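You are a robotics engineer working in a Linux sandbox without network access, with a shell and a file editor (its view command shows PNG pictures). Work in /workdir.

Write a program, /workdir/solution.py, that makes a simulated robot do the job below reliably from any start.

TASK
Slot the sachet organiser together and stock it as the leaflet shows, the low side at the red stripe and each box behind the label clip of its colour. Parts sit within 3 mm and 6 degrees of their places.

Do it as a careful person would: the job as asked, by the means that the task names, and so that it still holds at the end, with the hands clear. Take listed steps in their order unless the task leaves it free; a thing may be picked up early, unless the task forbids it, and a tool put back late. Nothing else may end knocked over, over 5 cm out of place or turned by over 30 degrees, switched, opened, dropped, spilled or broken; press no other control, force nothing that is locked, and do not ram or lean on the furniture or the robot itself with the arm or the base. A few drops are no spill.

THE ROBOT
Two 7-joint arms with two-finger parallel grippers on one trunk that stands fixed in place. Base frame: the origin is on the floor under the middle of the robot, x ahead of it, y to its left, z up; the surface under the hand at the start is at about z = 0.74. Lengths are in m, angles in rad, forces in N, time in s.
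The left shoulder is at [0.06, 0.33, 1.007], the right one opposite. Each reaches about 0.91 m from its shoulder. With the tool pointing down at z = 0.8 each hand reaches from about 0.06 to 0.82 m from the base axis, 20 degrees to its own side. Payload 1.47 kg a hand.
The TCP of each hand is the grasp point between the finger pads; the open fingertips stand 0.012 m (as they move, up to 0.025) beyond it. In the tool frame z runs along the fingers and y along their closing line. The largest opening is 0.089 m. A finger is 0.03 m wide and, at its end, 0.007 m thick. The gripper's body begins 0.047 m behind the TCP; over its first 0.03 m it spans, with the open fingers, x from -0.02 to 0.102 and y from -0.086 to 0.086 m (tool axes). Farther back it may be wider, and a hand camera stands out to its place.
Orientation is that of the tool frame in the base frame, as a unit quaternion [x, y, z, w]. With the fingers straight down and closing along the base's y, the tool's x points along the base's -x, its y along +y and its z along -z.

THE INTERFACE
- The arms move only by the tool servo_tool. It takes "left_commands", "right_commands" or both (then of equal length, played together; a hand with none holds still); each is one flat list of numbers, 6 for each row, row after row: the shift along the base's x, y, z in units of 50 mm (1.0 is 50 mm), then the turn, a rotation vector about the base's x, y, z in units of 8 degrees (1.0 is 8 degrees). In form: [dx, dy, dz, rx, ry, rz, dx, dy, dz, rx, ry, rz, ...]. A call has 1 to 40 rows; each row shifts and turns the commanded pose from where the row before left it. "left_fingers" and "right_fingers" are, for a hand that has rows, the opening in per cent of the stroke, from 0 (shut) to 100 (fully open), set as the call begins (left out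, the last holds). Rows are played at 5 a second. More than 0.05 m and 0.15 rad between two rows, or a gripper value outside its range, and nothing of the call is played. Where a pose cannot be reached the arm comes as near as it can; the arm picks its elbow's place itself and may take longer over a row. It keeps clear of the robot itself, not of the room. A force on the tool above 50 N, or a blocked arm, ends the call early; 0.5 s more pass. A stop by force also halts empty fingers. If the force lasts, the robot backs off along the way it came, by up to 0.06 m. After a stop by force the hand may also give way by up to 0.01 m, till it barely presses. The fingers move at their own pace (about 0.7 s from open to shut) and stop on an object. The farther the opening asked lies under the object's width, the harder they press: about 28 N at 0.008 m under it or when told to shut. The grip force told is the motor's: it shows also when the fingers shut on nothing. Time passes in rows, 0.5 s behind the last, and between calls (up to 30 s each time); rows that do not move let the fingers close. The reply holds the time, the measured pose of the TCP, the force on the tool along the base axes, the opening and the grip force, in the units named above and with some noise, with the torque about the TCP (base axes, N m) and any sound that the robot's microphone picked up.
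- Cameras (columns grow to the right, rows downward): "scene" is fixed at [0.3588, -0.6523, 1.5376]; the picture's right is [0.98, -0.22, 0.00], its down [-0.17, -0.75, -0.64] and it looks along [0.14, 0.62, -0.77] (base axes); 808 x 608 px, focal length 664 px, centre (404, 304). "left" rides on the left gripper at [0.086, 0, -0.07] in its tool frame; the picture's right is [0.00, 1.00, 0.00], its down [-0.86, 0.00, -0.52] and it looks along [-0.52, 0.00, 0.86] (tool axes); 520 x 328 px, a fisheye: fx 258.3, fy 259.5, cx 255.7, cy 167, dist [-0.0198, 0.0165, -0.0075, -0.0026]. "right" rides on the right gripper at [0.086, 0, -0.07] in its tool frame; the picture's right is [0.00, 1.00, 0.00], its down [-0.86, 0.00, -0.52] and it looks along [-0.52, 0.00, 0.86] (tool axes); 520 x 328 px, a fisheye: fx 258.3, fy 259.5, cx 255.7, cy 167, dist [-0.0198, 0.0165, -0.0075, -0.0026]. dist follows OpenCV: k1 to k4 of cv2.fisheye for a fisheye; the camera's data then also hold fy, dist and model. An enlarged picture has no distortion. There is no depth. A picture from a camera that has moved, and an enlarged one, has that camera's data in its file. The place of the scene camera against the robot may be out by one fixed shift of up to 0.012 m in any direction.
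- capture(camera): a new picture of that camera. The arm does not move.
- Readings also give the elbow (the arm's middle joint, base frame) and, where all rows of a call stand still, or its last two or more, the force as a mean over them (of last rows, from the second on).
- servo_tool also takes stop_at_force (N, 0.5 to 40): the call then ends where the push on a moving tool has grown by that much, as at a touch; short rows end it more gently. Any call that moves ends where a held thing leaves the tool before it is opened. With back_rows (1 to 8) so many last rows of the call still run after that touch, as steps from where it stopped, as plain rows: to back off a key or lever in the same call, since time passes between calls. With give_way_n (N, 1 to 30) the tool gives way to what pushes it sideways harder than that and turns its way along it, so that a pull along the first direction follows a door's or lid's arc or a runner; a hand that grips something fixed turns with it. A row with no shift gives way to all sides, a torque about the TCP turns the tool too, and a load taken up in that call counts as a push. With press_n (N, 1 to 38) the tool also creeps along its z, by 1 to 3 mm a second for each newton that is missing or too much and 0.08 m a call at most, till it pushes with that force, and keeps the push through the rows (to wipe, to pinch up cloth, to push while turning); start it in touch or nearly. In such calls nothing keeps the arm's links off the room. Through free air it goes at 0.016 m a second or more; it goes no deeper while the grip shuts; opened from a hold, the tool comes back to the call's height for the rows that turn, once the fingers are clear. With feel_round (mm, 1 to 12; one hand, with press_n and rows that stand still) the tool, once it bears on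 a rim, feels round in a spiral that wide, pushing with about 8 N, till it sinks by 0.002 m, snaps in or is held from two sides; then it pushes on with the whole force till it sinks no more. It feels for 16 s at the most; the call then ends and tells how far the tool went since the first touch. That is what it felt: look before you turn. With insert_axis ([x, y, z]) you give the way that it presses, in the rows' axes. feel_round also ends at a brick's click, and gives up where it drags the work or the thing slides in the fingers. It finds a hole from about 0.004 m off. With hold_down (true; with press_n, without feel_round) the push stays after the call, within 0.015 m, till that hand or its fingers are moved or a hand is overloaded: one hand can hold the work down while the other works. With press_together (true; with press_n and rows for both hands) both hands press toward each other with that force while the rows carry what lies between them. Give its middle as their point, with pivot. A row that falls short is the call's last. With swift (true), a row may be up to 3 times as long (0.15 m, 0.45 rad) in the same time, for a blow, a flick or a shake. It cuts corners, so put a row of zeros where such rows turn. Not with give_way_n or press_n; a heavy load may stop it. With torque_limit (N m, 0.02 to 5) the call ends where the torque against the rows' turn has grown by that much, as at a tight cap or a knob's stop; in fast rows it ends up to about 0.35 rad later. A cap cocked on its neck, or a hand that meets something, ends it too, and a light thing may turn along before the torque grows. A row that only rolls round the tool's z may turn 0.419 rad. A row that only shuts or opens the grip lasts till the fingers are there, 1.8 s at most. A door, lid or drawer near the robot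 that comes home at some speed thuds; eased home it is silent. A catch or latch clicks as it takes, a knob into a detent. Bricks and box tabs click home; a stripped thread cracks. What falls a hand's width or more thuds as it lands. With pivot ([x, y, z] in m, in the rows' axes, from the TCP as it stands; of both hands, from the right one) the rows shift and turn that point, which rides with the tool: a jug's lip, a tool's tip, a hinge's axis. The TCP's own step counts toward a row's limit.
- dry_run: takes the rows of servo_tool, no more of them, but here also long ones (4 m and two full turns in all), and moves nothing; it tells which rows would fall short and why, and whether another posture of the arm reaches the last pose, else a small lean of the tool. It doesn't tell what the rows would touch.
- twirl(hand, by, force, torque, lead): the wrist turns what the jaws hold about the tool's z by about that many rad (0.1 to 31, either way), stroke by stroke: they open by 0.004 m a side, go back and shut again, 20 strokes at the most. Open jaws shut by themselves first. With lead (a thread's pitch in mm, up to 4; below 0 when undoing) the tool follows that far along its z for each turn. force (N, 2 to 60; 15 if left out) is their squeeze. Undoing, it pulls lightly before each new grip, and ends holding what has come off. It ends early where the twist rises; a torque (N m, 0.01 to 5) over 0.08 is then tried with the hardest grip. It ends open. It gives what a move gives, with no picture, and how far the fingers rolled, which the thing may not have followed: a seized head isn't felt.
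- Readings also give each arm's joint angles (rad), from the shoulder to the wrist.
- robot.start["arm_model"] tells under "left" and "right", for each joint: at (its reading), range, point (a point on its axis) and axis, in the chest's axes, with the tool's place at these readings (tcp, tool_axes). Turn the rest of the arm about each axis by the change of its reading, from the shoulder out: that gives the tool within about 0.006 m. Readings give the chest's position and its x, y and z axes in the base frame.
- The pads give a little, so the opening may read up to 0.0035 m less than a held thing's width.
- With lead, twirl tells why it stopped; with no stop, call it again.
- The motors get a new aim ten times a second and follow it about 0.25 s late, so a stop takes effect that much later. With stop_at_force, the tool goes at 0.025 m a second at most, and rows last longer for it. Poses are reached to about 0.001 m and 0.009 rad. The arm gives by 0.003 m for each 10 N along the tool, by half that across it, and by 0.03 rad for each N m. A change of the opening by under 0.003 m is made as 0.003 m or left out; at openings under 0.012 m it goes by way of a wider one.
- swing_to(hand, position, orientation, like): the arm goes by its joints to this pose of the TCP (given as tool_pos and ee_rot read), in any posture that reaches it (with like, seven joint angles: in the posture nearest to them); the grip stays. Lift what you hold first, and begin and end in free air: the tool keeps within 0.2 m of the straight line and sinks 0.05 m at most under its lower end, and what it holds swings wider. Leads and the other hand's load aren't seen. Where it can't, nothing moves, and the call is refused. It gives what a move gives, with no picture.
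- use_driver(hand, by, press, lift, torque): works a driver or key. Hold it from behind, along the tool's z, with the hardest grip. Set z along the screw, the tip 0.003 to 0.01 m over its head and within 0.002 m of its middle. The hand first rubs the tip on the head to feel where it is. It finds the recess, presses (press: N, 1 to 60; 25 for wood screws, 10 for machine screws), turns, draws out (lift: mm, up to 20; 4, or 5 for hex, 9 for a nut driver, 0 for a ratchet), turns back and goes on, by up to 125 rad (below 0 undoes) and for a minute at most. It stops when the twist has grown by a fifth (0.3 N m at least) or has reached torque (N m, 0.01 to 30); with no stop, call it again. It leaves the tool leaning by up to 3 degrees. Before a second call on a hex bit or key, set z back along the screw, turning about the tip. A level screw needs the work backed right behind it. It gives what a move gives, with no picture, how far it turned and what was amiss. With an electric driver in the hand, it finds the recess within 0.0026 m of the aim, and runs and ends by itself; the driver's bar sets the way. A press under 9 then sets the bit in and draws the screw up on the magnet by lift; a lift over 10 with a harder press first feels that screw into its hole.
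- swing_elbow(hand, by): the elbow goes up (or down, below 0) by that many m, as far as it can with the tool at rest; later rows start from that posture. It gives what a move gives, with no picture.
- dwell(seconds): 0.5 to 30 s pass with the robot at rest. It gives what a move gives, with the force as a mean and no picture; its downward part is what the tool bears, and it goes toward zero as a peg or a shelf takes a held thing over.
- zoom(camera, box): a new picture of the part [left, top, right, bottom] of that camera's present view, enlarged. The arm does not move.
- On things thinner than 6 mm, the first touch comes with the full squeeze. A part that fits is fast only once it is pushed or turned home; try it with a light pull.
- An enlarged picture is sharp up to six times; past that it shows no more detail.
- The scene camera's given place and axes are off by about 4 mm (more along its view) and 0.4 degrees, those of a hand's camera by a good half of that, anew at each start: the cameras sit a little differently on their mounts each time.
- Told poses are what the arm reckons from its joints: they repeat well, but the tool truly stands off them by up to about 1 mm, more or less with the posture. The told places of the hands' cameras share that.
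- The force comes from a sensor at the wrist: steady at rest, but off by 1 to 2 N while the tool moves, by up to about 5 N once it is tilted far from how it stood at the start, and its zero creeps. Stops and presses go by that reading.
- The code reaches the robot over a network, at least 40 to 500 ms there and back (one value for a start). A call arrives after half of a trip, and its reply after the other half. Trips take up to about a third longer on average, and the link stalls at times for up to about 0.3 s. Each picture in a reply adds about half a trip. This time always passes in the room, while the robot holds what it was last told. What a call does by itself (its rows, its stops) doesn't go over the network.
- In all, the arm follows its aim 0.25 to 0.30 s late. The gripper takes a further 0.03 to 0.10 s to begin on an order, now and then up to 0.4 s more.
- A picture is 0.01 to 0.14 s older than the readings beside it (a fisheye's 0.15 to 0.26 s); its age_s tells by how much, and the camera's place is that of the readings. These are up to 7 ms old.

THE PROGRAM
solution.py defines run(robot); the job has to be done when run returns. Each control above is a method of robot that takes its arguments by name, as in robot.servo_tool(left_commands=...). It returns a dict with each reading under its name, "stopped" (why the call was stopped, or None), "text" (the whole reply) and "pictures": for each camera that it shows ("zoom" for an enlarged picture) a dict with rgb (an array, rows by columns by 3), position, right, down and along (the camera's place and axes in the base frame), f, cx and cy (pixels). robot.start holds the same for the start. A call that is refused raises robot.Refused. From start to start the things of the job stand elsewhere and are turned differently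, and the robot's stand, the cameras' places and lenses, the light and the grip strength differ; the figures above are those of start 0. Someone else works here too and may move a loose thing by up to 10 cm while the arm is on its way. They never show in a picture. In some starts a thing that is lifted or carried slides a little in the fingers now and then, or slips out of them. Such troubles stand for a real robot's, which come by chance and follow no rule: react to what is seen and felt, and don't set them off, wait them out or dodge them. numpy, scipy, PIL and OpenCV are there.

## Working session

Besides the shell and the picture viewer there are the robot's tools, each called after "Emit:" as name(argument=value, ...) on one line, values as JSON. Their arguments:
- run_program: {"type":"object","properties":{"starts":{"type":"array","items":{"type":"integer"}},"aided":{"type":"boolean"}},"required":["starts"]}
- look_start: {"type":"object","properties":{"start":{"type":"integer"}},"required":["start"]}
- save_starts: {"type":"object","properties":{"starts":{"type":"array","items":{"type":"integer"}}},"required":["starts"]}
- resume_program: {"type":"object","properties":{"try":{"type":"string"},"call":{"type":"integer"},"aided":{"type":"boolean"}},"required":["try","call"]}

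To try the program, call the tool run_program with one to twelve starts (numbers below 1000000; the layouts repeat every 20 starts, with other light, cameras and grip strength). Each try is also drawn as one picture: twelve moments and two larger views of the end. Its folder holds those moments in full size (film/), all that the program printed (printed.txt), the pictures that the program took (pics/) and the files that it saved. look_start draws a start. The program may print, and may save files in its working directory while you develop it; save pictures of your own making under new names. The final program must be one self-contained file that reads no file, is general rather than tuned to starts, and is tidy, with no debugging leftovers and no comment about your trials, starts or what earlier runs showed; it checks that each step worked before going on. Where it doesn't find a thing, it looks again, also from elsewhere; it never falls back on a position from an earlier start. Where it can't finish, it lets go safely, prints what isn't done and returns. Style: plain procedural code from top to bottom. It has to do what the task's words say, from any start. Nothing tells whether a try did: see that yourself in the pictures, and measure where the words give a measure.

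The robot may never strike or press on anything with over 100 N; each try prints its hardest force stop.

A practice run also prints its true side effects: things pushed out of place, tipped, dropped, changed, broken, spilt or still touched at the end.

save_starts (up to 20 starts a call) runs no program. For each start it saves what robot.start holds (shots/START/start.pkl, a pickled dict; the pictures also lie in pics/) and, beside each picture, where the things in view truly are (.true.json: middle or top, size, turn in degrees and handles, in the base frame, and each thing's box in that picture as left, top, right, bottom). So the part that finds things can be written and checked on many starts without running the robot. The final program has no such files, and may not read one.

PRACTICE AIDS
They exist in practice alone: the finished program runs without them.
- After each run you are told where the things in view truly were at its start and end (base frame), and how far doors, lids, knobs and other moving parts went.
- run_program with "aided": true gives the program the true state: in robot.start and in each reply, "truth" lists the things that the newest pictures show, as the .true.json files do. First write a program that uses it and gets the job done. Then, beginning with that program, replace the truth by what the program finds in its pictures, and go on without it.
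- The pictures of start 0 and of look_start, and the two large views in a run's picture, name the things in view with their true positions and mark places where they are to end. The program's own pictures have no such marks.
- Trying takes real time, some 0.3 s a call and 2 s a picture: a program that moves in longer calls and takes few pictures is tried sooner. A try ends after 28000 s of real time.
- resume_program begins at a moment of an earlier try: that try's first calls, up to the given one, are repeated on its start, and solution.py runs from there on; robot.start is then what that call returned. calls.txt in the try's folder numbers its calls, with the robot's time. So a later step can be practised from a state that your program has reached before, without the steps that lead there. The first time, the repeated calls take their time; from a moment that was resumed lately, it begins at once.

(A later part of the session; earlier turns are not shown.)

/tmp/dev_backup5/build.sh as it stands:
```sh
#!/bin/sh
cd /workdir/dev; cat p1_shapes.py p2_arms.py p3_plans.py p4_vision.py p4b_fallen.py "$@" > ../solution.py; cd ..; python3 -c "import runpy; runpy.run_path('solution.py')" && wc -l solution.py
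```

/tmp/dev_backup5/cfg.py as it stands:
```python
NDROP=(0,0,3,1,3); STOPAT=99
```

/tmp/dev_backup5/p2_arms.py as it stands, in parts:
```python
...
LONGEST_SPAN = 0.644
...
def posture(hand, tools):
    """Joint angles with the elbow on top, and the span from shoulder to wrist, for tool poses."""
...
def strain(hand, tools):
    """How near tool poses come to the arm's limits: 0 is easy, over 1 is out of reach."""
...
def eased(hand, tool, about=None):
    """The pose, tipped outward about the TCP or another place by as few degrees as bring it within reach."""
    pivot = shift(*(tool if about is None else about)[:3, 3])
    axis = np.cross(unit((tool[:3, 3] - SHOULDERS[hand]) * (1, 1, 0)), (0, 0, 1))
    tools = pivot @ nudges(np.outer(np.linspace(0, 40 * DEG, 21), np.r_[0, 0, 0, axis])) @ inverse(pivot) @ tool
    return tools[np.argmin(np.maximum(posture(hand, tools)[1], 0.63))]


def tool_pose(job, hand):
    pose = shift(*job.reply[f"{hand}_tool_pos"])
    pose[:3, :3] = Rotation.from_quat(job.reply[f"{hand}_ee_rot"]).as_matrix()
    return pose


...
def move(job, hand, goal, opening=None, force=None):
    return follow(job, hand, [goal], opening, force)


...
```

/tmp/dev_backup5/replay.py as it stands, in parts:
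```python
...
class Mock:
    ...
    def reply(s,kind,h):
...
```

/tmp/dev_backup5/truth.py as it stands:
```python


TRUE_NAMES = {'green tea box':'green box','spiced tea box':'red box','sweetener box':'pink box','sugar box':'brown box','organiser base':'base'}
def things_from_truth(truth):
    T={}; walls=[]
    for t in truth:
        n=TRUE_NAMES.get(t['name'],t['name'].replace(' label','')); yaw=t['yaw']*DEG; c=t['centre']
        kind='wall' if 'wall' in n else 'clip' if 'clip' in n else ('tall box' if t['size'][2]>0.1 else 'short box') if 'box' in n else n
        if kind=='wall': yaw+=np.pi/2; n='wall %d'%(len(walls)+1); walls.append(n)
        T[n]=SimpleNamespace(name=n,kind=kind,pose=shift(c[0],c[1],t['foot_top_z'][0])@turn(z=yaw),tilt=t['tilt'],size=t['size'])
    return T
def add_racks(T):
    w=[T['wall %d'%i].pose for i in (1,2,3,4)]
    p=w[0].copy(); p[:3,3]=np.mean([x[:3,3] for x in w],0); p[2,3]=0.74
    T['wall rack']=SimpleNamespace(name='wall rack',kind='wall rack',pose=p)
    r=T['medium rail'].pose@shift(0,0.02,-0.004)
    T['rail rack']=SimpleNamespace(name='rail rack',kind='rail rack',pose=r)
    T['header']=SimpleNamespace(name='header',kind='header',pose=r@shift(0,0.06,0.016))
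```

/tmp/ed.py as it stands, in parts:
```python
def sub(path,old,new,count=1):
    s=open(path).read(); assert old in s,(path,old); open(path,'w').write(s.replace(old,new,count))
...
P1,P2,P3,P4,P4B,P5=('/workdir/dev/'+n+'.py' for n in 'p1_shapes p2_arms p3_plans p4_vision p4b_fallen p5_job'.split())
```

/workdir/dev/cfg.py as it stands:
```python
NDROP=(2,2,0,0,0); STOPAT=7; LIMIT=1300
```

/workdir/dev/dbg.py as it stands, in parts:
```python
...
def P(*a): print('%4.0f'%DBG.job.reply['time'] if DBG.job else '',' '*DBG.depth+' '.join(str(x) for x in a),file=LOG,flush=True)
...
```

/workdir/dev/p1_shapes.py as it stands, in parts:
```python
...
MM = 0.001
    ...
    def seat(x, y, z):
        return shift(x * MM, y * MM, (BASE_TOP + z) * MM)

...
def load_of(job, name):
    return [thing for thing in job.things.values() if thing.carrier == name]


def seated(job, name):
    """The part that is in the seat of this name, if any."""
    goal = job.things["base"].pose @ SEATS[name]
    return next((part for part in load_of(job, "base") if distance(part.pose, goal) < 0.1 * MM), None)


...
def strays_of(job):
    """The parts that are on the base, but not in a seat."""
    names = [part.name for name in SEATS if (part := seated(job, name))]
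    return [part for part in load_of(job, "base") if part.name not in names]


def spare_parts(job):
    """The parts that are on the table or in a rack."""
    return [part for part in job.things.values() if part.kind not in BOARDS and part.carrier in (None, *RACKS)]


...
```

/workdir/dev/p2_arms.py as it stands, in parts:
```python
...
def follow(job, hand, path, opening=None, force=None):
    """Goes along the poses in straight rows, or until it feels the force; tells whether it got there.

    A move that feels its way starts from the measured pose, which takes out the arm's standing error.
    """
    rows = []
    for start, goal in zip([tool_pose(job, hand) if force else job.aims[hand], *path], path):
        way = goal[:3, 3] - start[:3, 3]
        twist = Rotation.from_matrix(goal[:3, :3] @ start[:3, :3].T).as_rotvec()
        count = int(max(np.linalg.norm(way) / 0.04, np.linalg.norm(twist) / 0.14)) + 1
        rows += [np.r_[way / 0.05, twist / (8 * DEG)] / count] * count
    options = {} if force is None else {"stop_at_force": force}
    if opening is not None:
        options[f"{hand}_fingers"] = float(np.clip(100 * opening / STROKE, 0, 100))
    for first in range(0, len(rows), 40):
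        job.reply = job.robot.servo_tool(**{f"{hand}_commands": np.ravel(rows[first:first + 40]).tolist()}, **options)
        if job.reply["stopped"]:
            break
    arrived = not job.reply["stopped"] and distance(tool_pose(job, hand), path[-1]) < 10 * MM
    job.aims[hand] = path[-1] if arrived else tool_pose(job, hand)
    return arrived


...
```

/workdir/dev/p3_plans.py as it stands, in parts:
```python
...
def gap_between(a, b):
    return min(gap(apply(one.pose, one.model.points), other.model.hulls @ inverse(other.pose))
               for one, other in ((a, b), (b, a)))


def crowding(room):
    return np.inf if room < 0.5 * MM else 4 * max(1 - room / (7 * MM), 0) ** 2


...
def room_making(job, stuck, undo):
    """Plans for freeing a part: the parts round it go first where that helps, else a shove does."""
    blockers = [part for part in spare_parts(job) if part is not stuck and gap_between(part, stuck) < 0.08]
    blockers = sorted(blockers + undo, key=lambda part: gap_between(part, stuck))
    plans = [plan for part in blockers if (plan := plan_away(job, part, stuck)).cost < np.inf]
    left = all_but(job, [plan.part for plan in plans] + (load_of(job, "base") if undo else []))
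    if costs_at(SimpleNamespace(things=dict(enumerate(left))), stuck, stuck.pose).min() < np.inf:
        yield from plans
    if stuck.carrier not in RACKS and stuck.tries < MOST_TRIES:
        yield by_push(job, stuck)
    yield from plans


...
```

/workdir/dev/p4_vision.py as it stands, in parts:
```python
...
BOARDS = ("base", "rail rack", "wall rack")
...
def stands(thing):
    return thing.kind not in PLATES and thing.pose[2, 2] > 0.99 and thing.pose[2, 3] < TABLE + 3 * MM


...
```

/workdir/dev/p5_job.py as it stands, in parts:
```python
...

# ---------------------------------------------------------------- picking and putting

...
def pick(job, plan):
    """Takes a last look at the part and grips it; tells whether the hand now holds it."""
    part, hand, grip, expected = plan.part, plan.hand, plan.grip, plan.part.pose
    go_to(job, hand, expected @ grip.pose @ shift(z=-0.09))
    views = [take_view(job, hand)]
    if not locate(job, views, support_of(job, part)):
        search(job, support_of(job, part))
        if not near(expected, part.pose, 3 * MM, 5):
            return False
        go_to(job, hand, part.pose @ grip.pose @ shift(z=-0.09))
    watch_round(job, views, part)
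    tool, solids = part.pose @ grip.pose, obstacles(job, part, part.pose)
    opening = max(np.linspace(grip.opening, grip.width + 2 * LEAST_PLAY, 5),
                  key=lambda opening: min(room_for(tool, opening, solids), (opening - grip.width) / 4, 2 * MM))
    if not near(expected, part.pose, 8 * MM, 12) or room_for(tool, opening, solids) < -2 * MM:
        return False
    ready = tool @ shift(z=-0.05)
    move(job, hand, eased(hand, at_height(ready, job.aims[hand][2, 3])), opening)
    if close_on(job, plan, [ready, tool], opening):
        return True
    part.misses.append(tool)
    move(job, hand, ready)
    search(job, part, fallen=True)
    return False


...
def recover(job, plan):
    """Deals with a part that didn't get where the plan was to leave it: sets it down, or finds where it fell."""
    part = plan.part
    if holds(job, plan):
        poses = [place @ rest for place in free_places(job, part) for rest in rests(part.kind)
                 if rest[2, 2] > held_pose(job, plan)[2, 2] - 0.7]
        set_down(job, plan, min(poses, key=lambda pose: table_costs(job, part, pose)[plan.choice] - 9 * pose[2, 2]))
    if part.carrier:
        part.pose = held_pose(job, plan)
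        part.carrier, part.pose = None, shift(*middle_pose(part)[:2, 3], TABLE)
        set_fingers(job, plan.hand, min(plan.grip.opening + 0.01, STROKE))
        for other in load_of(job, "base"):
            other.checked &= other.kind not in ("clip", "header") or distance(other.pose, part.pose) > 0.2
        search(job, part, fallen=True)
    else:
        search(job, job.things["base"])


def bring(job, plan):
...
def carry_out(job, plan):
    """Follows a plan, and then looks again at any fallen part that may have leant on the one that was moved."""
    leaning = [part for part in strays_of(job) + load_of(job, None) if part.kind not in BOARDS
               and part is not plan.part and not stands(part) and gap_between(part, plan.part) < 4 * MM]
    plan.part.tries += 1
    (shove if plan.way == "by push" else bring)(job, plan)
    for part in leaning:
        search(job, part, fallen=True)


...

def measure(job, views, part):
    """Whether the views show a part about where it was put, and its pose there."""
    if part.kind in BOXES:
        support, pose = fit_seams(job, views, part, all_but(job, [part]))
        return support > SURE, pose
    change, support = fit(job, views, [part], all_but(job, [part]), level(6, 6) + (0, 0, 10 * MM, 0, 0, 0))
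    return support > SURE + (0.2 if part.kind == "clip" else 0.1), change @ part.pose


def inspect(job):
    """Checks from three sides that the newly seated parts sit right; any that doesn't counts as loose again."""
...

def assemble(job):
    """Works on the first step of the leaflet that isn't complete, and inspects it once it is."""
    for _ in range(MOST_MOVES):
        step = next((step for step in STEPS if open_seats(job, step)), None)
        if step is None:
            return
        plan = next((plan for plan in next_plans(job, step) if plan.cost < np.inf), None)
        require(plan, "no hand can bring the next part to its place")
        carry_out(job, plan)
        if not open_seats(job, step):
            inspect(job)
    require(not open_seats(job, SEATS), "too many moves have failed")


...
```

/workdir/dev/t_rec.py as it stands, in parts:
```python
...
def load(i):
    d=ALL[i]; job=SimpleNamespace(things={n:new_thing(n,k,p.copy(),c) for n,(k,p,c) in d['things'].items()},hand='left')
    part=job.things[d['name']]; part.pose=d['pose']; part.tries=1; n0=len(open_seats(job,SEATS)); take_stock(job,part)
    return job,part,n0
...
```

```bash
cd /workdir; sed -n 19,23p runs/030_start166/log.txt | cut -c1-200; sed -n 40,56p runs/030_start166/calls.txt | cut -c1-400; ls runs/030_start166
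```

```text
  68  locate = red clip v8 True 0.00/0.59 err (-0.1 -0.4 0.0|1.0)
  68  locate = brown clip v8 True 0.00/0.53 err (-0.3 -0.0 0.0|2.9)
  68 pick wall 1 right cost 7.6 grip [33.  0. 81.] lean -20 call 42 directly
 107  locate = wall rack v15 True 0.61 err (0.4 -0.7 0.0|0.1)
 112  search wall 1 call 50
40 66.3 s swing_to
41 68.0 s servo_tool
42 68.2 s zoom
43 100.2 s servo_tool
44 103.4 s swing_to
45 106.0 s swing_to
46 107.2 s servo_tool
47 107.5 s zoom
48 109.9 s servo_tool
49 111.6 s servo_tool
50 112.5 s servo_tool
51 113.5 s servo_tool
52 116.5 s swing_to
53 118.0 s servo_tool
54 118.2 s zoom
55 121.0 s swing_to
56 121.2 s zoom
calls.txt
film
film.png
log.txt
pics
printed.txt
s
solution.py
v
```

View /workdir/runs/030_start166/film.png

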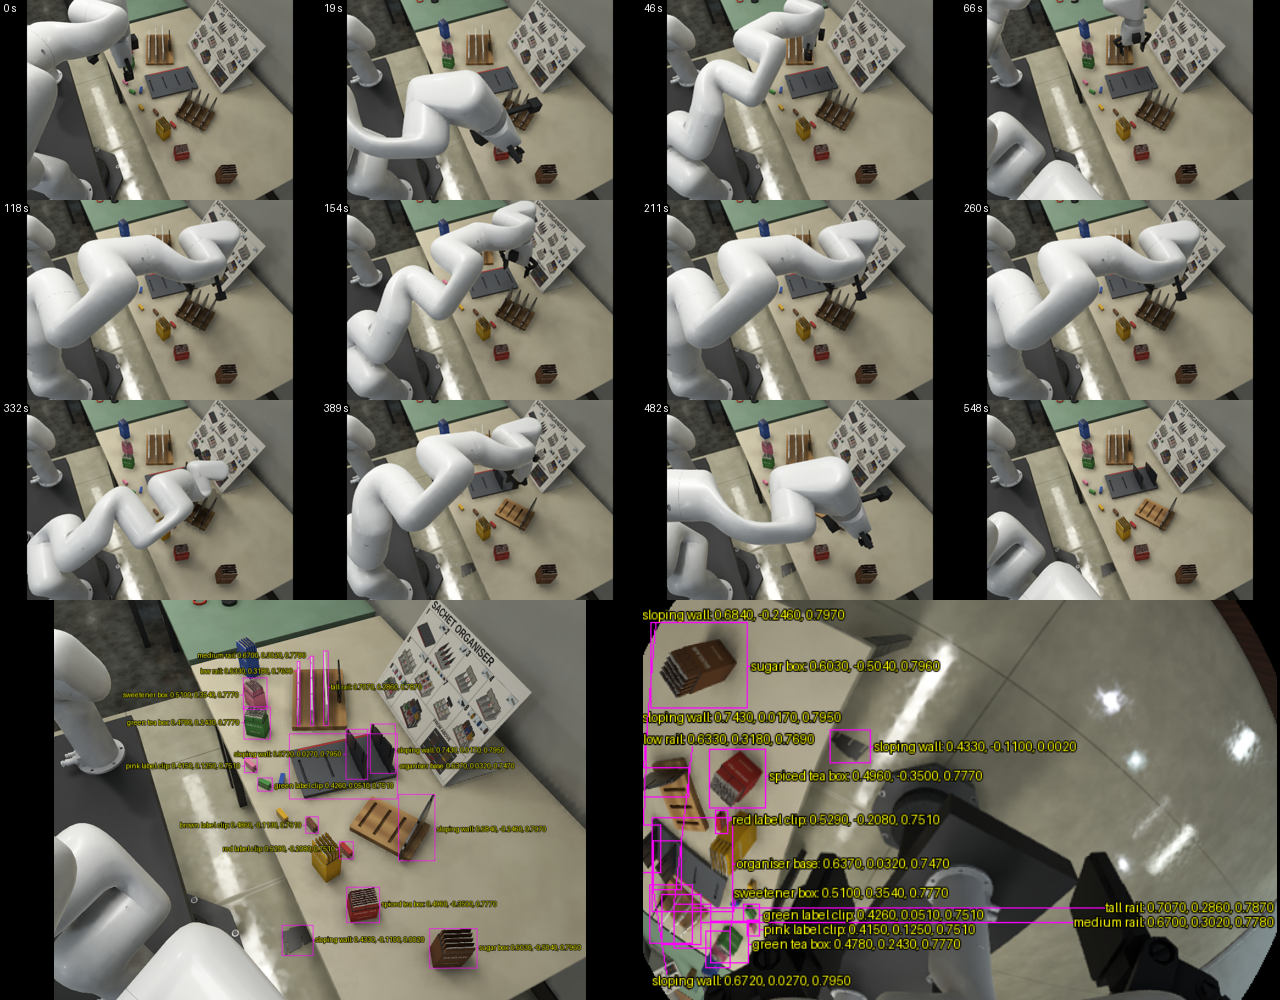

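```bash
cd /workdir; python3 - <<'EOF'
import pickle
d=pickle.load(open('runs/030_start166/v/015.pkl','rb'))
pickle.dump(d['state'],open('runs/030_start166/s/042.pkl','wb'))
EOF
echo "030_start166/s/042.pkl" > dev/resume.txt; cat > dev/x8.py <<'EOF'

_f=follow
def follow(job,hand,path,opening=None,force=None):
    r=_f(job,hand,path,opening,force); P('FOLLOW',r,[(p[:3,3]*1000).round(1) for p in path],(tool_pose(job,hand)[:3,3]*1000).round(1),strain(hand,np.array(path)).round(2),posture(hand,path[-1])[0].round(2),job.reply[hand+'_joint angles'] if hand+'_joint angles' in job.reply else '',job.reply['text'][:300].replace('\n',' | ') if not r else '')
    return r
def search(job,*a,**k): raise RuntimeError('enough')
EOF
sh dev/build.sh p5_job.py truth.py dbg.py x8.py
```

```text
1919 solution.py
```

Emit:
resume_program(try="030_start166", call=42, aided=true)

```text
start 166: the program ran to its end; ended at 89 s after 10 calls; force stops 0; side effects: none; picture: runs/031_start166/film.png
truly, at the start (base frame, m): organiser base middle [0.637, 0.032, 0.747], turned 172.0 degrees; sloping wall middle [0.621, -0.145, 0.797], turned -58.0 degrees; sloping wall middle [0.642, -0.179, 0.797], turned -58.0 degrees; sloping wall middle [0.663, -0.212, 0.797], turned -58.0 degrees; sloping wall middle [0.684, -0.246, 0.797], turned -58.0 degrees; low rail middle [0.633, 0.318, 0.769], turned -113.0 degrees; medium rail middle [0.67, 0.302, 0.778], turned -113.0 degrees; tall rail middle [0.707, 0.286, 0.787], turned -113.0 degrees; green label clip middle [0.426, 0.051, 0.751], turned -55.0 degrees; green tea box middle [0.478, 0.243, 0.777], turned 139.0 degrees; red label clip middle [0.529, -0.208, 0.751], turned -76.0 degrees; spiced tea box middle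 [0.496, -0.35, 0.777], turned 166.0 degrees; pink label clip middle [0.415, 0.125, 0.751], turned -71.0 degrees; sweetener box middle [0.51, 0.354, 0.777], turned -77.0 degrees; brown label clip middle [0.486, -0.113, 0.751], turned -77.0 degrees; sugar box middle [0.603, -0.504, 0.796], turned -22.0 degrees
truly, at the end (base frame, m): organiser base middle [0.637, 0.032, 0.747], turned 172.0 degrees; sloping wall middle [0.621, -0.145, 0.797], turned -58.0 degrees; sloping wall middle [0.642, -0.179, 0.797], turned -58.0 degrees; sloping wall middle [0.663, -0.212, 0.797], turned -58.0 degrees; sloping wall middle [0.684, -0.246, 0.797], turned -58.0 degrees; low rail middle [0.633, 0.318, 0.769], turned -113.0 degrees; medium rail middle [0.67, 0.302, 0.778], turned -113.0 degrees; tall rail middle [0.707, 0.286, 0.787], turned -113.0 degrees; green label clip middle [0.426, 0.051, 0.751], turned -55.0 degrees; green tea box middle [0.478, 0.243, 0.777], turned 139.0 degrees; red label clip middle [0.529, -0.208, 0.751], turned -76.0 degrees; spiced tea box middle [0.496, -0.35, 0.777], turned 166.0 degrees; pink label clip middle [0.415, 0.125, 0.751], turned -71.0 degrees; sweetener box middle [0.51, 0.354, 0.777], turned -77.0 degrees; brown label clip middle [0.486, -0.113, 0.751], turned -77.0 degrees; sugar box middle [0.603, -0.504, 0.796], turned -22.0 degrees
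Stopped, because enough. Not done: slot 1, slot 2, slot 3, slot 4, tall rail, medium rail, low rail, green clip, red clip, pink clip, brown clip, blue clip, yellow clip, header, brown box, blue box, yellow box, green box, red box, pink box
```

```bash
cd /workdir; cat runs/03[12]_start166/log.txt | cut -c1-900
```

```text
  68 pick wall 1 right cost 7.4 grip [33.  0. 81.] lean -20 call 0 directly
  73  FOLLOW True [array([638.8,  41.9, 957. ]), array([638.8,  41.9, 957. ])] [638.6  42.2 955.9] [0.36 0.36] [ 0.46  0.65  0.    1.16 -0.    1.33  1.9 ] [0.471, 0.651, -0.016, 1.159, 0.009, 1.332, 1.899] 
  80  FOLLOW True [array([ 675.4, -110.2,  913.6])] [ 675.4 -110.1  913.8] [0.67] [ 0.37  0.83  0.    0.97 -0.07  1.44 -0.17] [0.361, 0.826, 0.012, 0.97, -0.079, 1.445, -0.162] 
  80  locate = wall rack v1 True 0.59 err (0.3 -0.7 0.0|0.1)
  82  FOLLOW True [array([ 663.3, -117.9,  913.6])] [ 663.5 -117.6  914.1] [0.73] [ 0.36  0.85  0.    0.92 -0.07  1.54 -0.18] [0.36, 0.857, 0.012, 0.906, -0.079, 1.552, -0.173] 
  84  FOLLOW False [array([ 663.3, -117.9,  876. ]), array([ 648.8, -126.9,  829. ])] [ 663.4 -118.5  889. ] [1.29 0.92] [ 0.36  1.08  0.    0.75 -0.07  1.65 -0.19] [0.365, 1.154, 0.003, 0.442, -0.072, 1.824, -0.195] time: 83.7 | left_tool_pos: [0.2504, 0.6204, 1.0797] | left_ee_rot: [0.877, 0.48, 0.0, 0.001] | left_ft_force: [0.2, 0.3, 0.0] | left_wrist_torque: [-0.04, 0.03, 0.0] | left_width: 0.0887 | left_gripper_force: 0.1 | left_joint angles: [-0.997, -0.443, 0.003, 2.143, 0.003, 1.443, 0.009] | left_elbow: [0.0179, 0.264,
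  85  FOLLOW False [array([ 663.3, -117.9,  876. ])] [ 662.  -118.3  887.5] [1.29] [ 0.37  1.2   0.    0.4  -0.07  1.88 -0.2 ] [0.368, 1.157, -0.009, 0.44, -0.061, 1.827, -0.197] time: 84.9 | left_tool_pos: [0.2504, 0.6204, 1.0797] | left_ee_rot: [0.877, 0.48, 0.0, 0.001] | left_ft_force: [0.2, 0.2, 0.1] | left_wrist_torque: [-0.03, 0.02, 0.0] | left_width: 0.0887 | left_gripper_force: 0.2 | left_joint angles: [-0.997, -0.443, 0.003, 2.143, 0.003, 1.443, 0.009] | left_elbow: [0.0179, 0.264,
  86 FOLLOW False [array([ 662. , -118.3,  927.5]), array([ 662. , -118.3,  957. ])] [ 660.3 -118.8  897.2] [1.23 0.68] [ 0.37  0.76  0.    0.96 -0.07  1.53 -0.17] [0.368, 1.178, -0.01, 0.374, -0.059, 1.871, -0.201] time: 85.9 | left_tool_pos: [0.2504, 0.6204, 1.0797] | left_ee_rot: [0.877, 0.48, 0.0, 0.001] | left_ft_force: [0.2, 0.2, 0.1] | left_wrist_torque: [-0.03, 0.04, 0.0] | left_width: 0.0887 | left_gripper_force: 0.1 | left_joint angles: [-0.997, -0.443, 0.003, 2.143, 0.003, 1.443, 0.009] | left_elbow: [0.0179, 0.264,
  89 FINAL slot 1(177.5 -97.7 2.0|130.0) slot 2(177.5 -26.7 2.0|130.0) slot 3(177.5 44.3 2.0|130.0) slot 4(177.5 115.3 2.0|130.0) tall rail(-34.0 -318.3 -10.0|75.0) medium rail(4.9 -272.0 -10.0|75.0) low rail(43.8 -225.7 -10.0|75.0) green clip(282.6 67.6 -46.0|-47.0) red clip(73.5 309.7 -46.0|-68.0) pink clip(161.8 -4.2 -46.0|-63.0) brown clip(200.4 164.6 -64.0|-69.0) brown box(30.1 507.0 -14.0|-14.0) green box(257.8 -158.3 -14.0|-33.0) red box(86.5 426.4 -14.0|-6.0) pink box(99.6 -272.7 -14.0|-69.0)
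  89 real 30 s, calls 10, views 1 cpu 4 {'servo_tool': 15, 'swing_to': 11, 'zoom': 2}
```

```bash
cd /workdir; sed -i "s/job.reply\['text'\]\[:300\].replace('\\\\n',' | ')/' | '.join(l for l in job.reply['text'].split('\\\\n') if not l.startswith(('left_','right_','chest')))/" dev/x8.py; cat dev/x8.py; sh dev/build.sh p5_job.py truth.py dbg.py x8.py
```

```text
_f=follow
def follow(job,hand,path,opening=None,force=None):
    r=_f(job,hand,path,opening,force); P('FOLLOW',r,[(p[:3,3]*1000).round(1) for p in path],(tool_pose(job,hand)[:3,3]*1000).round(1),strain(hand,np.array(path)).round(2),posture(hand,path[-1])[0].round(2),job.reply[hand+'_joint angles'] if hand+'_joint angles' in job.reply else '',' | '.join(l for l in job.reply['text'].split('\n') if not l.startswith(('left_','right_','chest'))) if not r else '')
    return r
def search(job,*a,**k): raise RuntimeError('enough')
1919 solution.py
```

Emit:
resume_program(try="030_start166", call=42)

```text
start 166: the program ran to its end; ended at 89 s after 10 calls; force stops 0; side effects: none; picture: runs/032_start166/film.png
truly, at the start (base frame, m): organiser base middle [0.637, 0.032, 0.747], turned 172.0 degrees; sloping wall middle [0.621, -0.145, 0.797], turned -58.0 degrees; sloping wall middle [0.642, -0.179, 0.797], turned -58.0 degrees; sloping wall middle [0.663, -0.212, 0.797], turned -58.0 degrees; sloping wall middle [0.684, -0.246, 0.797], turned -58.0 degrees; low rail middle [0.633, 0.318, 0.769], turned -113.0 degrees; medium rail middle [0.67, 0.302, 0.778], turned -113.0 degrees; tall rail middle [0.707, 0.286, 0.787], turned -113.0 degrees; green label clip middle [0.426, 0.051, 0.751], turned -55.0 degrees; green tea box middle [0.478, 0.243, 0.777], turned 139.0 degrees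; red label clip middle [0.529, -0.208, 0.751], turned -76.0 degrees; spiced tea box middle [0.496, -0.35, 0.777], turned 166.0 degrees; pink label clip middle [0.415, 0.125, 0.751], turned -71.0 degrees; sweetener box middle [0.51, 0.354, 0.777], turned -77.0 degrees; brown label clip middle [0.486, -0.113, 0.751], turned -77.0 degrees; sugar box middle [0.603, -0.504, 0.796], turned -22.0 degrees
truly, at the end (base frame, m): organiser base middle [0.637, 0.032, 0.747], turned 172.0 degrees; sloping wall middle [0.621, -0.145, 0.797], turned -58.0 degrees; sloping wall middle [0.642, -0.179, 0.797], turned -58.0 degrees; sloping wall middle [0.663, -0.212, 0.797], turned -58.0 degrees; sloping wall middle [0.684, -0.246, 0.797], turned -58.0 degrees; low rail middle [0.633, 0.318, 0.769], turned -113.0 degrees; medium rail middle [0.67, 0.302, 0.778], turned -113.0 degrees; tall rail middle [0.707, 0.286, 0.787], turned -113.0 degrees; green label clip middle [0.426, 0.051, 0.751], turned -55.0 degrees; green tea box middle [0.478, 0.243, 0.777], turned 139.0 degrees; red label clip middle [0.529, -0.208, 0.751], turned -76.0 degrees; spiced tea box middle [0.496, -0.35, 0.777], turned 166.0 degrees; pink label clip middle [0.415, 0.125, 0.751], turned -71.0 degrees; sweetener box middle [0.51, 0.354, 0.777], turned -77.0 degrees; brown label clip middle [0.486, -0.113, 0.751], turned -77.0 degrees; sugar box middle [0.603, -0.504, 0.796], turned -22.0 degrees
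Stopped, because enough. Not done: slot 1, slot 2, slot 3, slot 4, tall rail, medium rail, low rail, green clip, red clip, pink clip, brown clip, blue clip, yellow clip, header, brown box, blue box, yellow box, green box, red box, pink box
```

```bash
cd /workdir; cat runs/032_start166/log.txt | cut -c1-1200
```

```text
  68 pick wall 1 right cost 7.4 grip [33.  0. 81.] lean -20 call 0 directly
  72  FOLLOW True [array([638.8,  41.9, 957. ]), array([638.8,  41.9, 957. ])] [639.2  41.7 955.7] [0.36 0.36] [ 0.46  0.65  0.    1.16 -0.    1.33  1.9 ] [0.471, 0.653, -0.016, 1.157, 0.009, 1.332, 1.899] 
  79  FOLLOW True [array([ 675.4, -110.2,  913.6])] [ 675.4 -110.4  913.4] [0.67] [ 0.37  0.83  0.    0.97 -0.07  1.44 -0.17] [0.36, 0.822, 0.014, 0.977, -0.079, 1.44, -0.162] 
  79  locate = wall rack v1 True 0.62 err 
  82  FOLLOW True [array([ 663.3, -118.1,  913.6])] [ 663.8 -118.1  913.8] [0.73] [ 0.36  0.85  0.    0.92 -0.07  1.54 -0.18] [0.358, 0.857, 0.014, 0.908, -0.077, 1.548, -0.175] 
  84  FOLLOW False [array([ 663.3, -118.1,  876. ]), array([ 648.8, -127.2,  829. ])] [ 662.3 -118.8  888.3] [1.29 0.92] [ 0.36  1.08  0.    0.76 -0.07  1.65 -0.19] [0.363, 1.141, 0.009, 0.466, -0.075, 1.813, -0.194] time: 83.6 | right hand out of reach, approached as far as the arm can: row 2 (row 2: the arm is stretched; short by 0.013 m and 0.052 rad) | right joints allow a turn about the tool's z of: [3.316, -2.967]
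  84  FOLLOW False [array([ 663.3, -118.1,  876. ])] [ 662.3 -118.7  888.7] [1.29] [ 0.37  1.2   0.    0.4  -0.07  1.88 -0.2 ] [0.363, 1.14, 0.009, 0.468, -0.075, 1.813, -0.194] time: 84.5 | right hand out of reach, approached as far as the arm can: row 1 (row 1: the arm is stretched; short by 0.012 m and 0.052 rad) | right joints allow a turn about the tool's z of: [3.316, -2.967]
  85 FOLLOW False [array([ 662.3, -118.7,  928.7]), array([ 662.3, -118.7,  957. ])] [ 661.  -118.4  897.9] [1.23 0.67] [ 0.36  0.75  0.    0.97 -0.07  1.53 -0.18] [0.367, 1.176, 0.002, 0.374, -0.07, 1.869, -0.199] time: 85.4 | right hand out of reach, approached as far as the arm can: row 1 (row 1: the arm is stretched; short by 0.01 m and 0.0 rad) | right joints allow a turn about the tool's z of: [3.316, -2.967]
  88 real 36 s, calls 10, views 1 cpu 3 {'servo_tool': 17, 'swing_to': 14, 'zoom': 2}
```

```bash
cd /workdir; cat > /tmp/e2.py <<'EOF'
exec(open('/tmp/ed.py').read())
sub(P2,'''    rows = []
    for start, goal in zip(''','''    path, rows = [pose if posture(hand, pose)[1] < LONGEST_SPAN else eased(hand, pose) for pose in path], []
    for start, goal in zip(''')
sub(P3,'''def crowding(room):''','''def neighbours(job, part, reach):
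    """The parts within this reach of a part that aren't in a seat."""
    return [other for other in strays_of(job) + spare_parts(job)
            if other is not part and gap_between(other, part) < reach]


def crowding(room):''')
sub(P3,'''    blockers = [part for part in spare_parts(job) if part is not stuck and gap_between(part, stuck) < 0.08]
    blockers = sorted(blockers + undo, key=lambda part: gap_between(part, stuck))
''','''    blockers = sorted(neighbours(job, stuck, 0.08) + undo, key=lambda part: gap_between(part, stuck))
''')
sub(P5,'''    move(job, hand, ready)
    search(job, part, fallen=True)
''','''    move(job, hand, ready)
    for thing in [part, *neighbours(job, part, 0.04)]:
        search(job, thing, fallen=thing is part or not stands(thing))
''')
sub(P5,'''    leaning = [part for part in strays_of(job) + load_of(job, None) if part.kind not in BOARDS
               and part is not plan.part and not stands(part) and gap_between(part, plan.part) < 4 * MM]
''','''    leaning = [part for part in neighbours(job, plan.part, 4 * MM) if not stands(part)]
''')
sub(P5,'''    else:
        search(job, job.things["base"])
''','''    else:
        for wall in [] if seated(job, "tall rail") else load_of(job, "base"):
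            wall.checked = False  # Until a rail locks them, the walls can come to lean in their slots.
        inspect(job)
''')
s=open(P5).read()
i=s.index('def measure(job'); j=s.index('def assemble(job')
blk=s[i:j]; s=s[:i]+s[j:]
k=s.index('# ---------------------------------------------------------------- picking and putting')
s=s[:k]+blk+s[k:]
open(P5,'w').write(s)
EOF
python3 /tmp/e2.py; ls runs/030_start161/s; echo "030_start161/s/112.pkl" > dev/resume.txt; echo "LIMIT=640" > dev/cfg.py; sh dev/build.sh p5_job.py truth.py dbg.py cfg.py
```

```text
058.pkl
087.pkl
112.pkl
133.pkl
153.pkl
174.pkl
194.pkl
215.pkl
235.pkl
256.pkl
276.pkl
296.pkl
317.pkl
337.pkl
358.pkl
378.pkl
399.pkl
419.pkl
440.pkl
460.pkl
481.pkl
501.pkl
522.pkl
542.pkl
1921 solution.py
```

Emit:
resume_program(try="030_start161", call=112, aided=true)

```text
start 161: the program ran to its end; ended at 644 s after 171 calls; force stops 0; side effects: none; picture: runs/033_start161/film.png
truly, at the start (base frame, m): organiser base middle [0.503, -0.021, 0.747], turned -176.0 degrees; sloping wall middle [0.578, -0.152, 0.797], turned -92.0 degrees; sloping wall middle [0.577, -0.192, 0.797], turned -92.0 degrees; sloping wall middle [0.575, -0.232, 0.797], turned -92.0 degrees; sloping wall middle [0.574, -0.272, 0.797], turned -92.0 degrees; low rail middle [0.424, 0.292, 0.769], turned -85.0 degrees; medium rail middle [0.464, 0.295, 0.778], turned -85.0 degrees; tall rail middle [0.504, 0.299, 0.787], turned -85.0 degrees; green label clip middle [0.364, 0.18, 0.751], turned -103.0 degrees; green tea box middle [0.352, 0.285, 0.777], turned -100.0 degrees; red label clip middle [0.343, -0.142, 0.751], turned 83.0 degrees; spiced tea box middle [0.471, -0.351, 0.777], turned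 -74.0 degrees; pink label clip middle [0.388, 0.106, 0.751], turned -55.0 degrees; sweetener box middle [0.339, 0.381, 0.777], turned -20.0 degrees; brown label clip middle [0.377, -0.157, 0.751], turned -86.0 degrees; sugar box middle [0.309, -0.396, 0.796], turned -167.0 degrees
truly, at the end (base frame, m): organiser base middle [0.503, -0.021, 0.747], turned -176.0 degrees; sloping wall middle [0.396, -0.028, 0.795], turned -176.0 degrees; sloping wall middle [0.609, -0.014, 0.795], turned -176.0 degrees; sloping wall middle [0.467, -0.023, 0.795], turned -176.0 degrees; sloping wall middle [0.538, -0.019, 0.795], turned -176.0 degrees; low rail middle [0.499, 0.036, 0.779], turned 4.0 degrees; medium rail middle [0.502, -0.021, 0.788], turned -176.0 degrees; tall rail middle [0.506, -0.078, 0.797], turned -176.0 degrees; green label clip middle [0.364, 0.18, 0.751], turned -103.0 degrees; green tea box middle [0.352, 0.285, 0.777], turned -100.0 degrees; red label clip middle [0.5, 0.036, 0.797], turned -176.0 degrees; spiced tea box middle [0.471, -0.351, 0.777], turned -74.0 degrees; pink label clip middle [0.388, 0.106, 0.751], turned -55.0 degrees; sweetener box middle [0.339, 0.381, 0.777], turned -20.0 degrees; brown label clip middle [0.574, -0.017, 0.815], turned -176.0 degrees; sugar box middle [0.309, -0.396, 0.796], turned -167.0 degrees
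Stopped, because time. Not done: green clip, pink clip, blue clip, yellow clip, header, brown box, blue box, yellow box, green box, red box, pink box
```

```bash
cd /workdir; cat runs/03[34]_start161/log.txt | cut -c1-200
```

```text
 242 pick wall 4 right cost 0.3 grip [ 0.  0. 67.] lean 0 call 0 directly
 249  locate = wall rack v1 True 0.42/0.42 0.33 err (0.1 -91.6 0.0|-0.0) tilt 14
 255  STOP call 6 servo_tool force [ 574. -271.  841.] [-0. -0. -0.]
 260  search wall 4 call 7
 271   locate = wall rack v4 True 0.68/0.87 0.66 err (1.1 -90.3 0.0|0.2) tilt 14
 271   fallen_pose = wall 4 v2-4 0.64 mid [ 573. -271.  797.] tilt 0 TRUE d [ 2.  0. -0.] tilt 0
 288   fallen_pose = wall 4 v2-7 0.62 mid [ 573. -271.  797.] tilt 0 TRUE d [ 2.  0. -0.] tilt 0
 288  search = wall 4 on None mid [ 573. -271.  797.] tilt 0 TRUE d [ 2.  0. -0.] tilt 0
 288  search wall 3 call 21
 302   locate = wall rack v10 True 0.58/0.68 0.65 err (0.8 -90.7 0.0|0.0) tilt 14
 302   fallen_pose = wall 3 v8-10 0.68 mid [ 574. -242.  796.] tilt 14 TRUE d [ 1.  0. -0.] tilt 14
 314   fallen_pose = wall 3 v8-13 0.66 mid [ 574. -242.  797.] tilt 14 TRUE d [ 1.  0. -1.] tilt 14
 314  search = wall 3 on None mid [ 574. -242.  797.] tilt 14 TRUE d [ 1.  0. -1.] tilt 14
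 314  search red box call 33
 328   locate = red box v16 True 0.62/0.66 0.62 err (0.0 -1.9 0.0|0.8)
 328  search = red box on None mid [ 469. -352.  777.] tilt 0 TRUE d [ 2.  1. -0.] tilt 0
 328 pick = False (2.9 -123.9 -198.1|-108.1) w 88.9
 328 pick wall 3 right cost 9.7 grip [-4.  0. 66.] lean 10 call 39 directly
 333  locate = wall 3 v17 True 0.50 err (0.0 -10.9 1.4|0.1) tilt 14
 341 pick = True (0.4 -12.5 1.6|0.2) tilt 14 w 4.8
 341 put 
 345  locate = base v18 True 0.65/0.80 0.77 err (-0.8 0.5 0.0|0.0)
 345  sight = hand (-0.0 0.1 -0.6|-0.1) tilt 1 w 4.8
 350  locate = base v19 True 0.60 err (-0.8 0.1 0.0|0.0)
 350  sight = hand (0.4 0.6 -0.7|0.4) w 4.8
 355  lower = h 0.7
 355  insert = True h 0.7 (-0.4 0.3 0.0|0.0) track [-0.6  0.8  0.7  0.3 -0.2  0.1]
 358 put = True (-0.4 0.3 0.0|0.0)
 358 pick wall 4 right cost 5.0 grip [ 0.  0. 67.] lean 0 call 53 directly
 362  locate = wall 4 v20 True 0.35 err (0.6 -0.8 -0.3|-0.2)
 371 pick = True (0.5 -0.8 -0.6|-0.1) w 5.3
 371 put 
 376  locate = base v21 True 0.00/0.84 0.67 err (-1.6 0.8 0.0|0.1)
 376  sight = hand (0.1 0.4 -0.7|-0.2) w 4.8
 381  locate = base v22 True 0.67 err (-1.2 -0.1 0.0|0.0)
 381  sight = hand (0.6 0.5 -1.5|0.3) w 4.8
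 385  lower = h 0.7
 385  insert = True h 0.7 (0.3 0.7 0.0|0.0) track [-0.5  0.8  0.7  0.4 -0.3  0.2]
 388 put = True (0.3 0.7 0.0|0.0)
 388 inspect 
 398  locate = base v25 True 0.59 err (-1.5 0.1 0.0|-0.1)
 398  measure = wall 3 v25 True 0.65 (0.3 0.0 -0.0|0.2) true (-0.5 -0.6 0.0|0.0)
 398  measure = wall 4 v25 True 0.65 (0.2 -0.0 -0.1|0.4) true (0.4 -0.4 0.0|0.0)
 398 pick tall rail left cost 0.2 grip [ 0.  0. 79.] lean 0 call 74 directly
 406  locate = rail rack v26 True 0.44/0.06 0.04 err (-0.8 1.2 0.0|0.1)
 422 pick = True (-1.3 -0.1 0.6|0.1) w 4.8
 422 put 
 427  locate = base v27 True 0.00/0.64 0.60 err (-1.7 0.7 0.0|0.1)
 427  sight = hand (-0.8 0.1 0.5|-0.5) w 4.8
 429  locate = base v28 True 0.57 err (-1.2 0.6 0.0|0.1)
 429  sight = hand (-0.9 0.5 0.0|0.3) w 4.8
 436  lower = h -0.7
 436  insert = True h -0.7 (-1.4 0.7 -0.0|0.1) track [-1.1  0.7 -0.7  0.1  0.2 -0.2]
 440 put = True (-1.4 0.7 -0.0|0.1)
 440 inspect 
 452  locate = base v31 True 0.57 err (-1.5 -0.4 0.0|-0.1)
 452  measure = tall rail v31 True 0.87 (-0.7 0.3 -0.9|-0.1) true (-0.0 0.1 -0.0|0.0)
 452 pick medium rail left cost 0.3 grip [ 0.  0. 65.] lean 0 call 96 directly
 460  locate = rail rack v32 True 0.29/0.29 0.19 err (0.3 1.3 0.0|-0.0)
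 476 pick = True (1.0 0.4 -0.6|-0.1) w 5.3
 476 put 
 481  locate = base v33 True 0.00/0.60 0.56 err (-1.1 0.6 0.0|-0.0)
 481  sight = hand (0.8 0.0 -1.1|0.6) w 4.8
 485  locate = base v34 True 0.47/0.48 err (-1.1 0.5 0.0|0.1)
 485  sight = hand (0.9 0.3 -0.7|-0.1) w 4.8
 495  lower = h 0.4
 495  insert = True h 0.4 (-0.1 0.4 -0.0|0.1) track [-0.7  0.8  0.4  0.1  0.1 -0.4]
 498 put = True (-0.1 0.4 -0.0|0.1)
 498 inspect 
 511  locate = base v37 True 0.56 err (-1.7 -0.5 0.0|0.1)
 511  measure = medium rail v37 True 0.77 (0.3 0.1 -0.5|-0.1) true (1.0 -0.1 0.0|0.0)
 511 pick low rail left cost 0.5 grip [ 4.  0. 46.] lean -10 call 118 directly
 519  locate = rail rack v38 True 0.32/0.09 0.07 err (-0.6 0.2 0.0|-0.3)
 533 pick = True (-0.1 0.2 -0.3|-0.5) w 4.8
 533 put 
 538  locate = base v39 True 0.98/0.78 0.62 err (-1.7 0.1 0.0|0.2)
 538  sight = hand (-0.2 -0.5 -0.8|-0.0) w 4.8
 541  locate = base v40 True 0.48/0.48 err (-1.2 0.6 0.0|0.2)
 541  sight = hand (-0.2 -0.0 -0.6|0.2) w 4.8
 549  lower = h 0.2
 549  insert = True h 0.2 (1.0 -0.4 0.0|0.2) track [ 1.  -0.3  0.2 -0.  -0.   0.1]
 552 put = True (1.0 -0.4 0.0|0.2)
 552 inspect 
 565  locate = base v43 True 0.53 err (-1.5 -0.0 0.0|-0.0)
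 565  measure = low rail v43 True 0.66 (0.9 0.3 -1.5|0.1) true (-0.0 0.1 -0.0|0.0)
 565 pick red clip left cost 7.0 grip [ 0.  0. 29.] lean 0 call 140 directly
 574  locate = red clip v44 True 0.62 err (-0.6 -0.1 0.0|0.2)
 584 pick = True (-0.4 -0.6 -0.1|0.2) w 12.1
 584 put 
 588  locate = base v45 True 0.57/0.56 0.44 err (-1.8 0.9 0.0|0.2)
 588  sight = hand (-0.1 -0.7 -0.6|-0.0) w 12.1
 594  locate = base v46 True 0.44/0.44 err (-0.9 0.7 0.0|0.1)
 594  sight = hand (-0.6 -0.0 0.3|0.1) w 12.1
 601  lower = h 0.2
 601  insert = True h 0.2 (-1.8 0.6 0.0|0.1) track [-0.8  0.8  0.2  0.   0.5 -0. ]
 604 put = True (-1.8 0.6 0.0|0.1)
 604 pick brown clip left cost 1.9 grip [-4.  0. 33.] lean 10 call 155 directly
 609  locate = brown clip v47 True 0.61 err (0.4 -0.9 0.0|-0.4)
 620 pick = True (0.1 -0.5 -0.9|0.6) w 12.1
 620 put 
 625  locate = base v48 True 0.61/0.49 0.49 err (-1.5 1.4 0.0|0.2)
 625  sight = hand (0.6 0.4 -1.0|-0.0) tilt 1 w 12.1
 630  locate = base v49 True 0.60 err (-1.5 0.6 0.0|0.3)
 630  sight = hand (0.4 0.1 -0.9|0.1) w 12.1
 635  lower = h 0.6
 635  insert = True h 0.6 (1.6 -1.2 0.0|0.3) track [ 0.9 -1.1  0.6  0.  -0.2 -0.3]
 638 put = True (1.6 -1.2 0.0|0.3)
 638 pick yellow clip left cost 1.0 grip [ 0.  0. 29.] lean 0 call 169 directly
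 644 FINAL slot 1(0.4 -0.3 0.0|0.0) slot 2(0.4 -0.4 0.0|0.0) slot 3(-0.5 -0.6 0.0|0.0) slot 4(-0.5 -0.7 0.0|0.0) tall rail(1.0 0.1 0.0|0.0) medium rail(1.0 -0.1 0.0|0.0) low rail(0.0 -0.1 0.0|0.0) gre
 644 real 728 s, calls 172, views 49 cpu 81 {'swing_to': 196, 'servo_tool': 367, 'zoom': 84}
```

```bash
cd /workdir; rm dev/resume.txt; cp -r dev /tmp/dev_backup6; echo "NDROP=(1,2,0,0,0); STOPAT=7; LIMIT=1000" > dev/cfg.py; sh dev/build.sh p5_job.py truth.py dbg.py cfg.py x6.py
```

```text
1946 solution.py
```

Emit:
run_program(starts=[163,179], aided=true)

```text
start 163: the program ran to its end; ended at 1003 s after 433 calls; force stops 0; side effects: none; picture: runs/034_start163/film.png
truly, at the start (base frame, m): organiser base middle [0.523, 0.021, 0.747], turned -111.0 degrees; sloping wall middle [0.456, -0.164, 0.797], turned -88.0 degrees; sloping wall middle [0.458, -0.204, 0.797], turned -88.0 degrees; sloping wall middle [0.459, -0.244, 0.797], turned -88.0 degrees; sloping wall middle [0.461, -0.284, 0.797], turned -88.0 degrees; low rail middle [0.424, 0.365, 0.769], turned -97.0 degrees; medium rail middle [0.464, 0.361, 0.778], turned -97.0 degrees; tall rail middle [0.503, 0.356, 0.787], turned -97.0 degrees; green label clip middle [0.363, 0.011, 0.751], turned -115.0 degrees; green tea box middle [0.343, 0.316, 0.777], turned -83.0 degrees; red label clip middle [0.337, -0.104, 0.751], turned -5.0 degrees; spiced tea box middle [0.324, -0.31, 0.777], turned -72.0 degrees; pink label clip middle [0.302, 0.192, 0.751], turned -63.0 degrees; sweetener box middle [0.282, 0.387, 0.777], turned 179.0 degrees; brown label clip middle [0.307, -0.031, 0.751], turned -66.0 degrees; sugar box middle [0.423, -0.381, 0.796], turned 55.0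 degrees
truly, at the end (base frame, m): organiser base middle [0.523, 0.021, 0.747], turned -111.0 degrees; sloping wall middle [0.561, 0.121, 0.795], turned -111.0 degrees; sloping wall middle [0.536, 0.055, 0.795], turned -111.0 degrees; sloping wall middle [0.511, -0.012, 0.795], turned -111.0 degrees; sloping wall middle [0.485, -0.078, 0.795], turned -111.0 degrees; low rail middle [0.423, 0.365, 0.769], turned -97.0 degrees; medium rail middle [0.47, 0.042, 0.788], turned -111.0 degrees; tall rail middle [0.577, 0.001, 0.797], turned 69.0 degrees; green label clip middle [0.363, 0.011, 0.751], turned -115.0 degrees; green tea box middle [0.343, 0.316, 0.777], turned -83.0 degrees; red label clip middle [0.337, -0.104, 0.751], turned -5.0 degrees; spiced tea box middle [0.324, -0.31, 0.777], turned -72.0 degrees; pink label clip middle [0.302, 0.192, 0.751], turned -63.0 degrees; sweetener box middle [0.282, 0.387, 0.777], turned 179.0 degrees; brown label clip middle [0.307, -0.031, 0.751], turned -66.0 degrees; sugar box middle [0.423, -0.381, 0.796], turned 55.0 degrees
Stopped, because time. Not done: medium rail, low rail, green clip, red clip, pink clip, brown clip, blue clip, yellow clip, header, brown box, blue box, yellow box, green box, red box, pink box

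start 179: the program ran to its end; ended at 698 s after 319 calls; force stops 0; side effects: none; picture: runs/034_start179/film.png
truly, at the start (base frame, m): organiser base middle [0.572, -0.121, 0.747], turned -174.0 degrees; sloping wall middle [0.612, -0.272, 0.797], turned -89.0 degrees; sloping wall middle [0.613, -0.312, 0.797], turned -89.0 degrees; sloping wall middle [0.614, -0.352, 0.797], turned -89.0 degrees; sloping wall middle [0.614, -0.392, 0.797], turned -89.0 degrees; low rail middle [0.502, 0.254, 0.769], turned -73.0 degrees; medium rail middle [0.54, 0.266, 0.778], turned -73.0 degrees; tall rail middle [0.578, 0.277, 0.787], turned -73.0 degrees; green label clip middle [0.325, -0.095, 0.751], turned -52.0 degrees; green tea box middle [0.401, 0.185, 0.777], turned -104.0 degrees; red label clip middle [0.432, -0.272, 0.751], turned -90.0 degrees; spiced tea box middle [0.479, -0.362, 0.777], turned -59.0 degrees; pink label clip middle [0.446, 0.063, 0.751], turned -64.0 degrees; sweetener box middle [0.397, 0.263, 0.777], turned -83.0 degrees; brown label clip middle [0.342, -0.182, 0.751], turned -93.0 degrees; sugar box middle [0.358, -0.517, 0.796], turned 113.0 degrees
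truly, at the end (base frame, m): organiser base middle [0.572, -0.121, 0.747], turned -174.0 degrees; sloping wall middle [0.466, -0.132, 0.795], turned -173.0 degrees; sloping wall middle [0.678, -0.109, 0.795], turned -173.0 degrees; sloping wall middle [0.536, -0.125, 0.795], turned -173.0 degrees; sloping wall middle [0.607, -0.117, 0.795], turned -173.0 degrees; low rail middle [0.565, -0.064, 0.779], turned -174.0 degrees; medium rail middle [0.572, -0.12, 0.788], turned -174.0 degrees; tall rail middle [0.578, -0.177, 0.797], turned 6.0 degrees; green label clip middle [0.325, -0.095, 0.751], turned -52.0 degrees; green tea box middle [0.401, 0.185, 0.777], turned -104.0 degrees; red label clip middle [0.432, -0.272, 0.751], turned -90.0 degrees; spiced tea box middle [0.479, -0.362, 0.777], turned -59.0 degrees; pink label clip middle [0.446, 0.063, 0.751], turned -64.0 degrees; sweetener box middle [0.397, 0.263, 0.777], turned -83.0 degrees; brown label clip middle [0.342, -0.182, 0.751], turned -93.0 degrees; sugar box middle [0.358, -0.517, 0.796], turned 113.0 degrees
Stopped, because enough. Not done: green clip, red clip, pink clip, brown clip, blue clip, yellow clip, header, brown box, blue box, yellow box, green box, red box, pink box
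```

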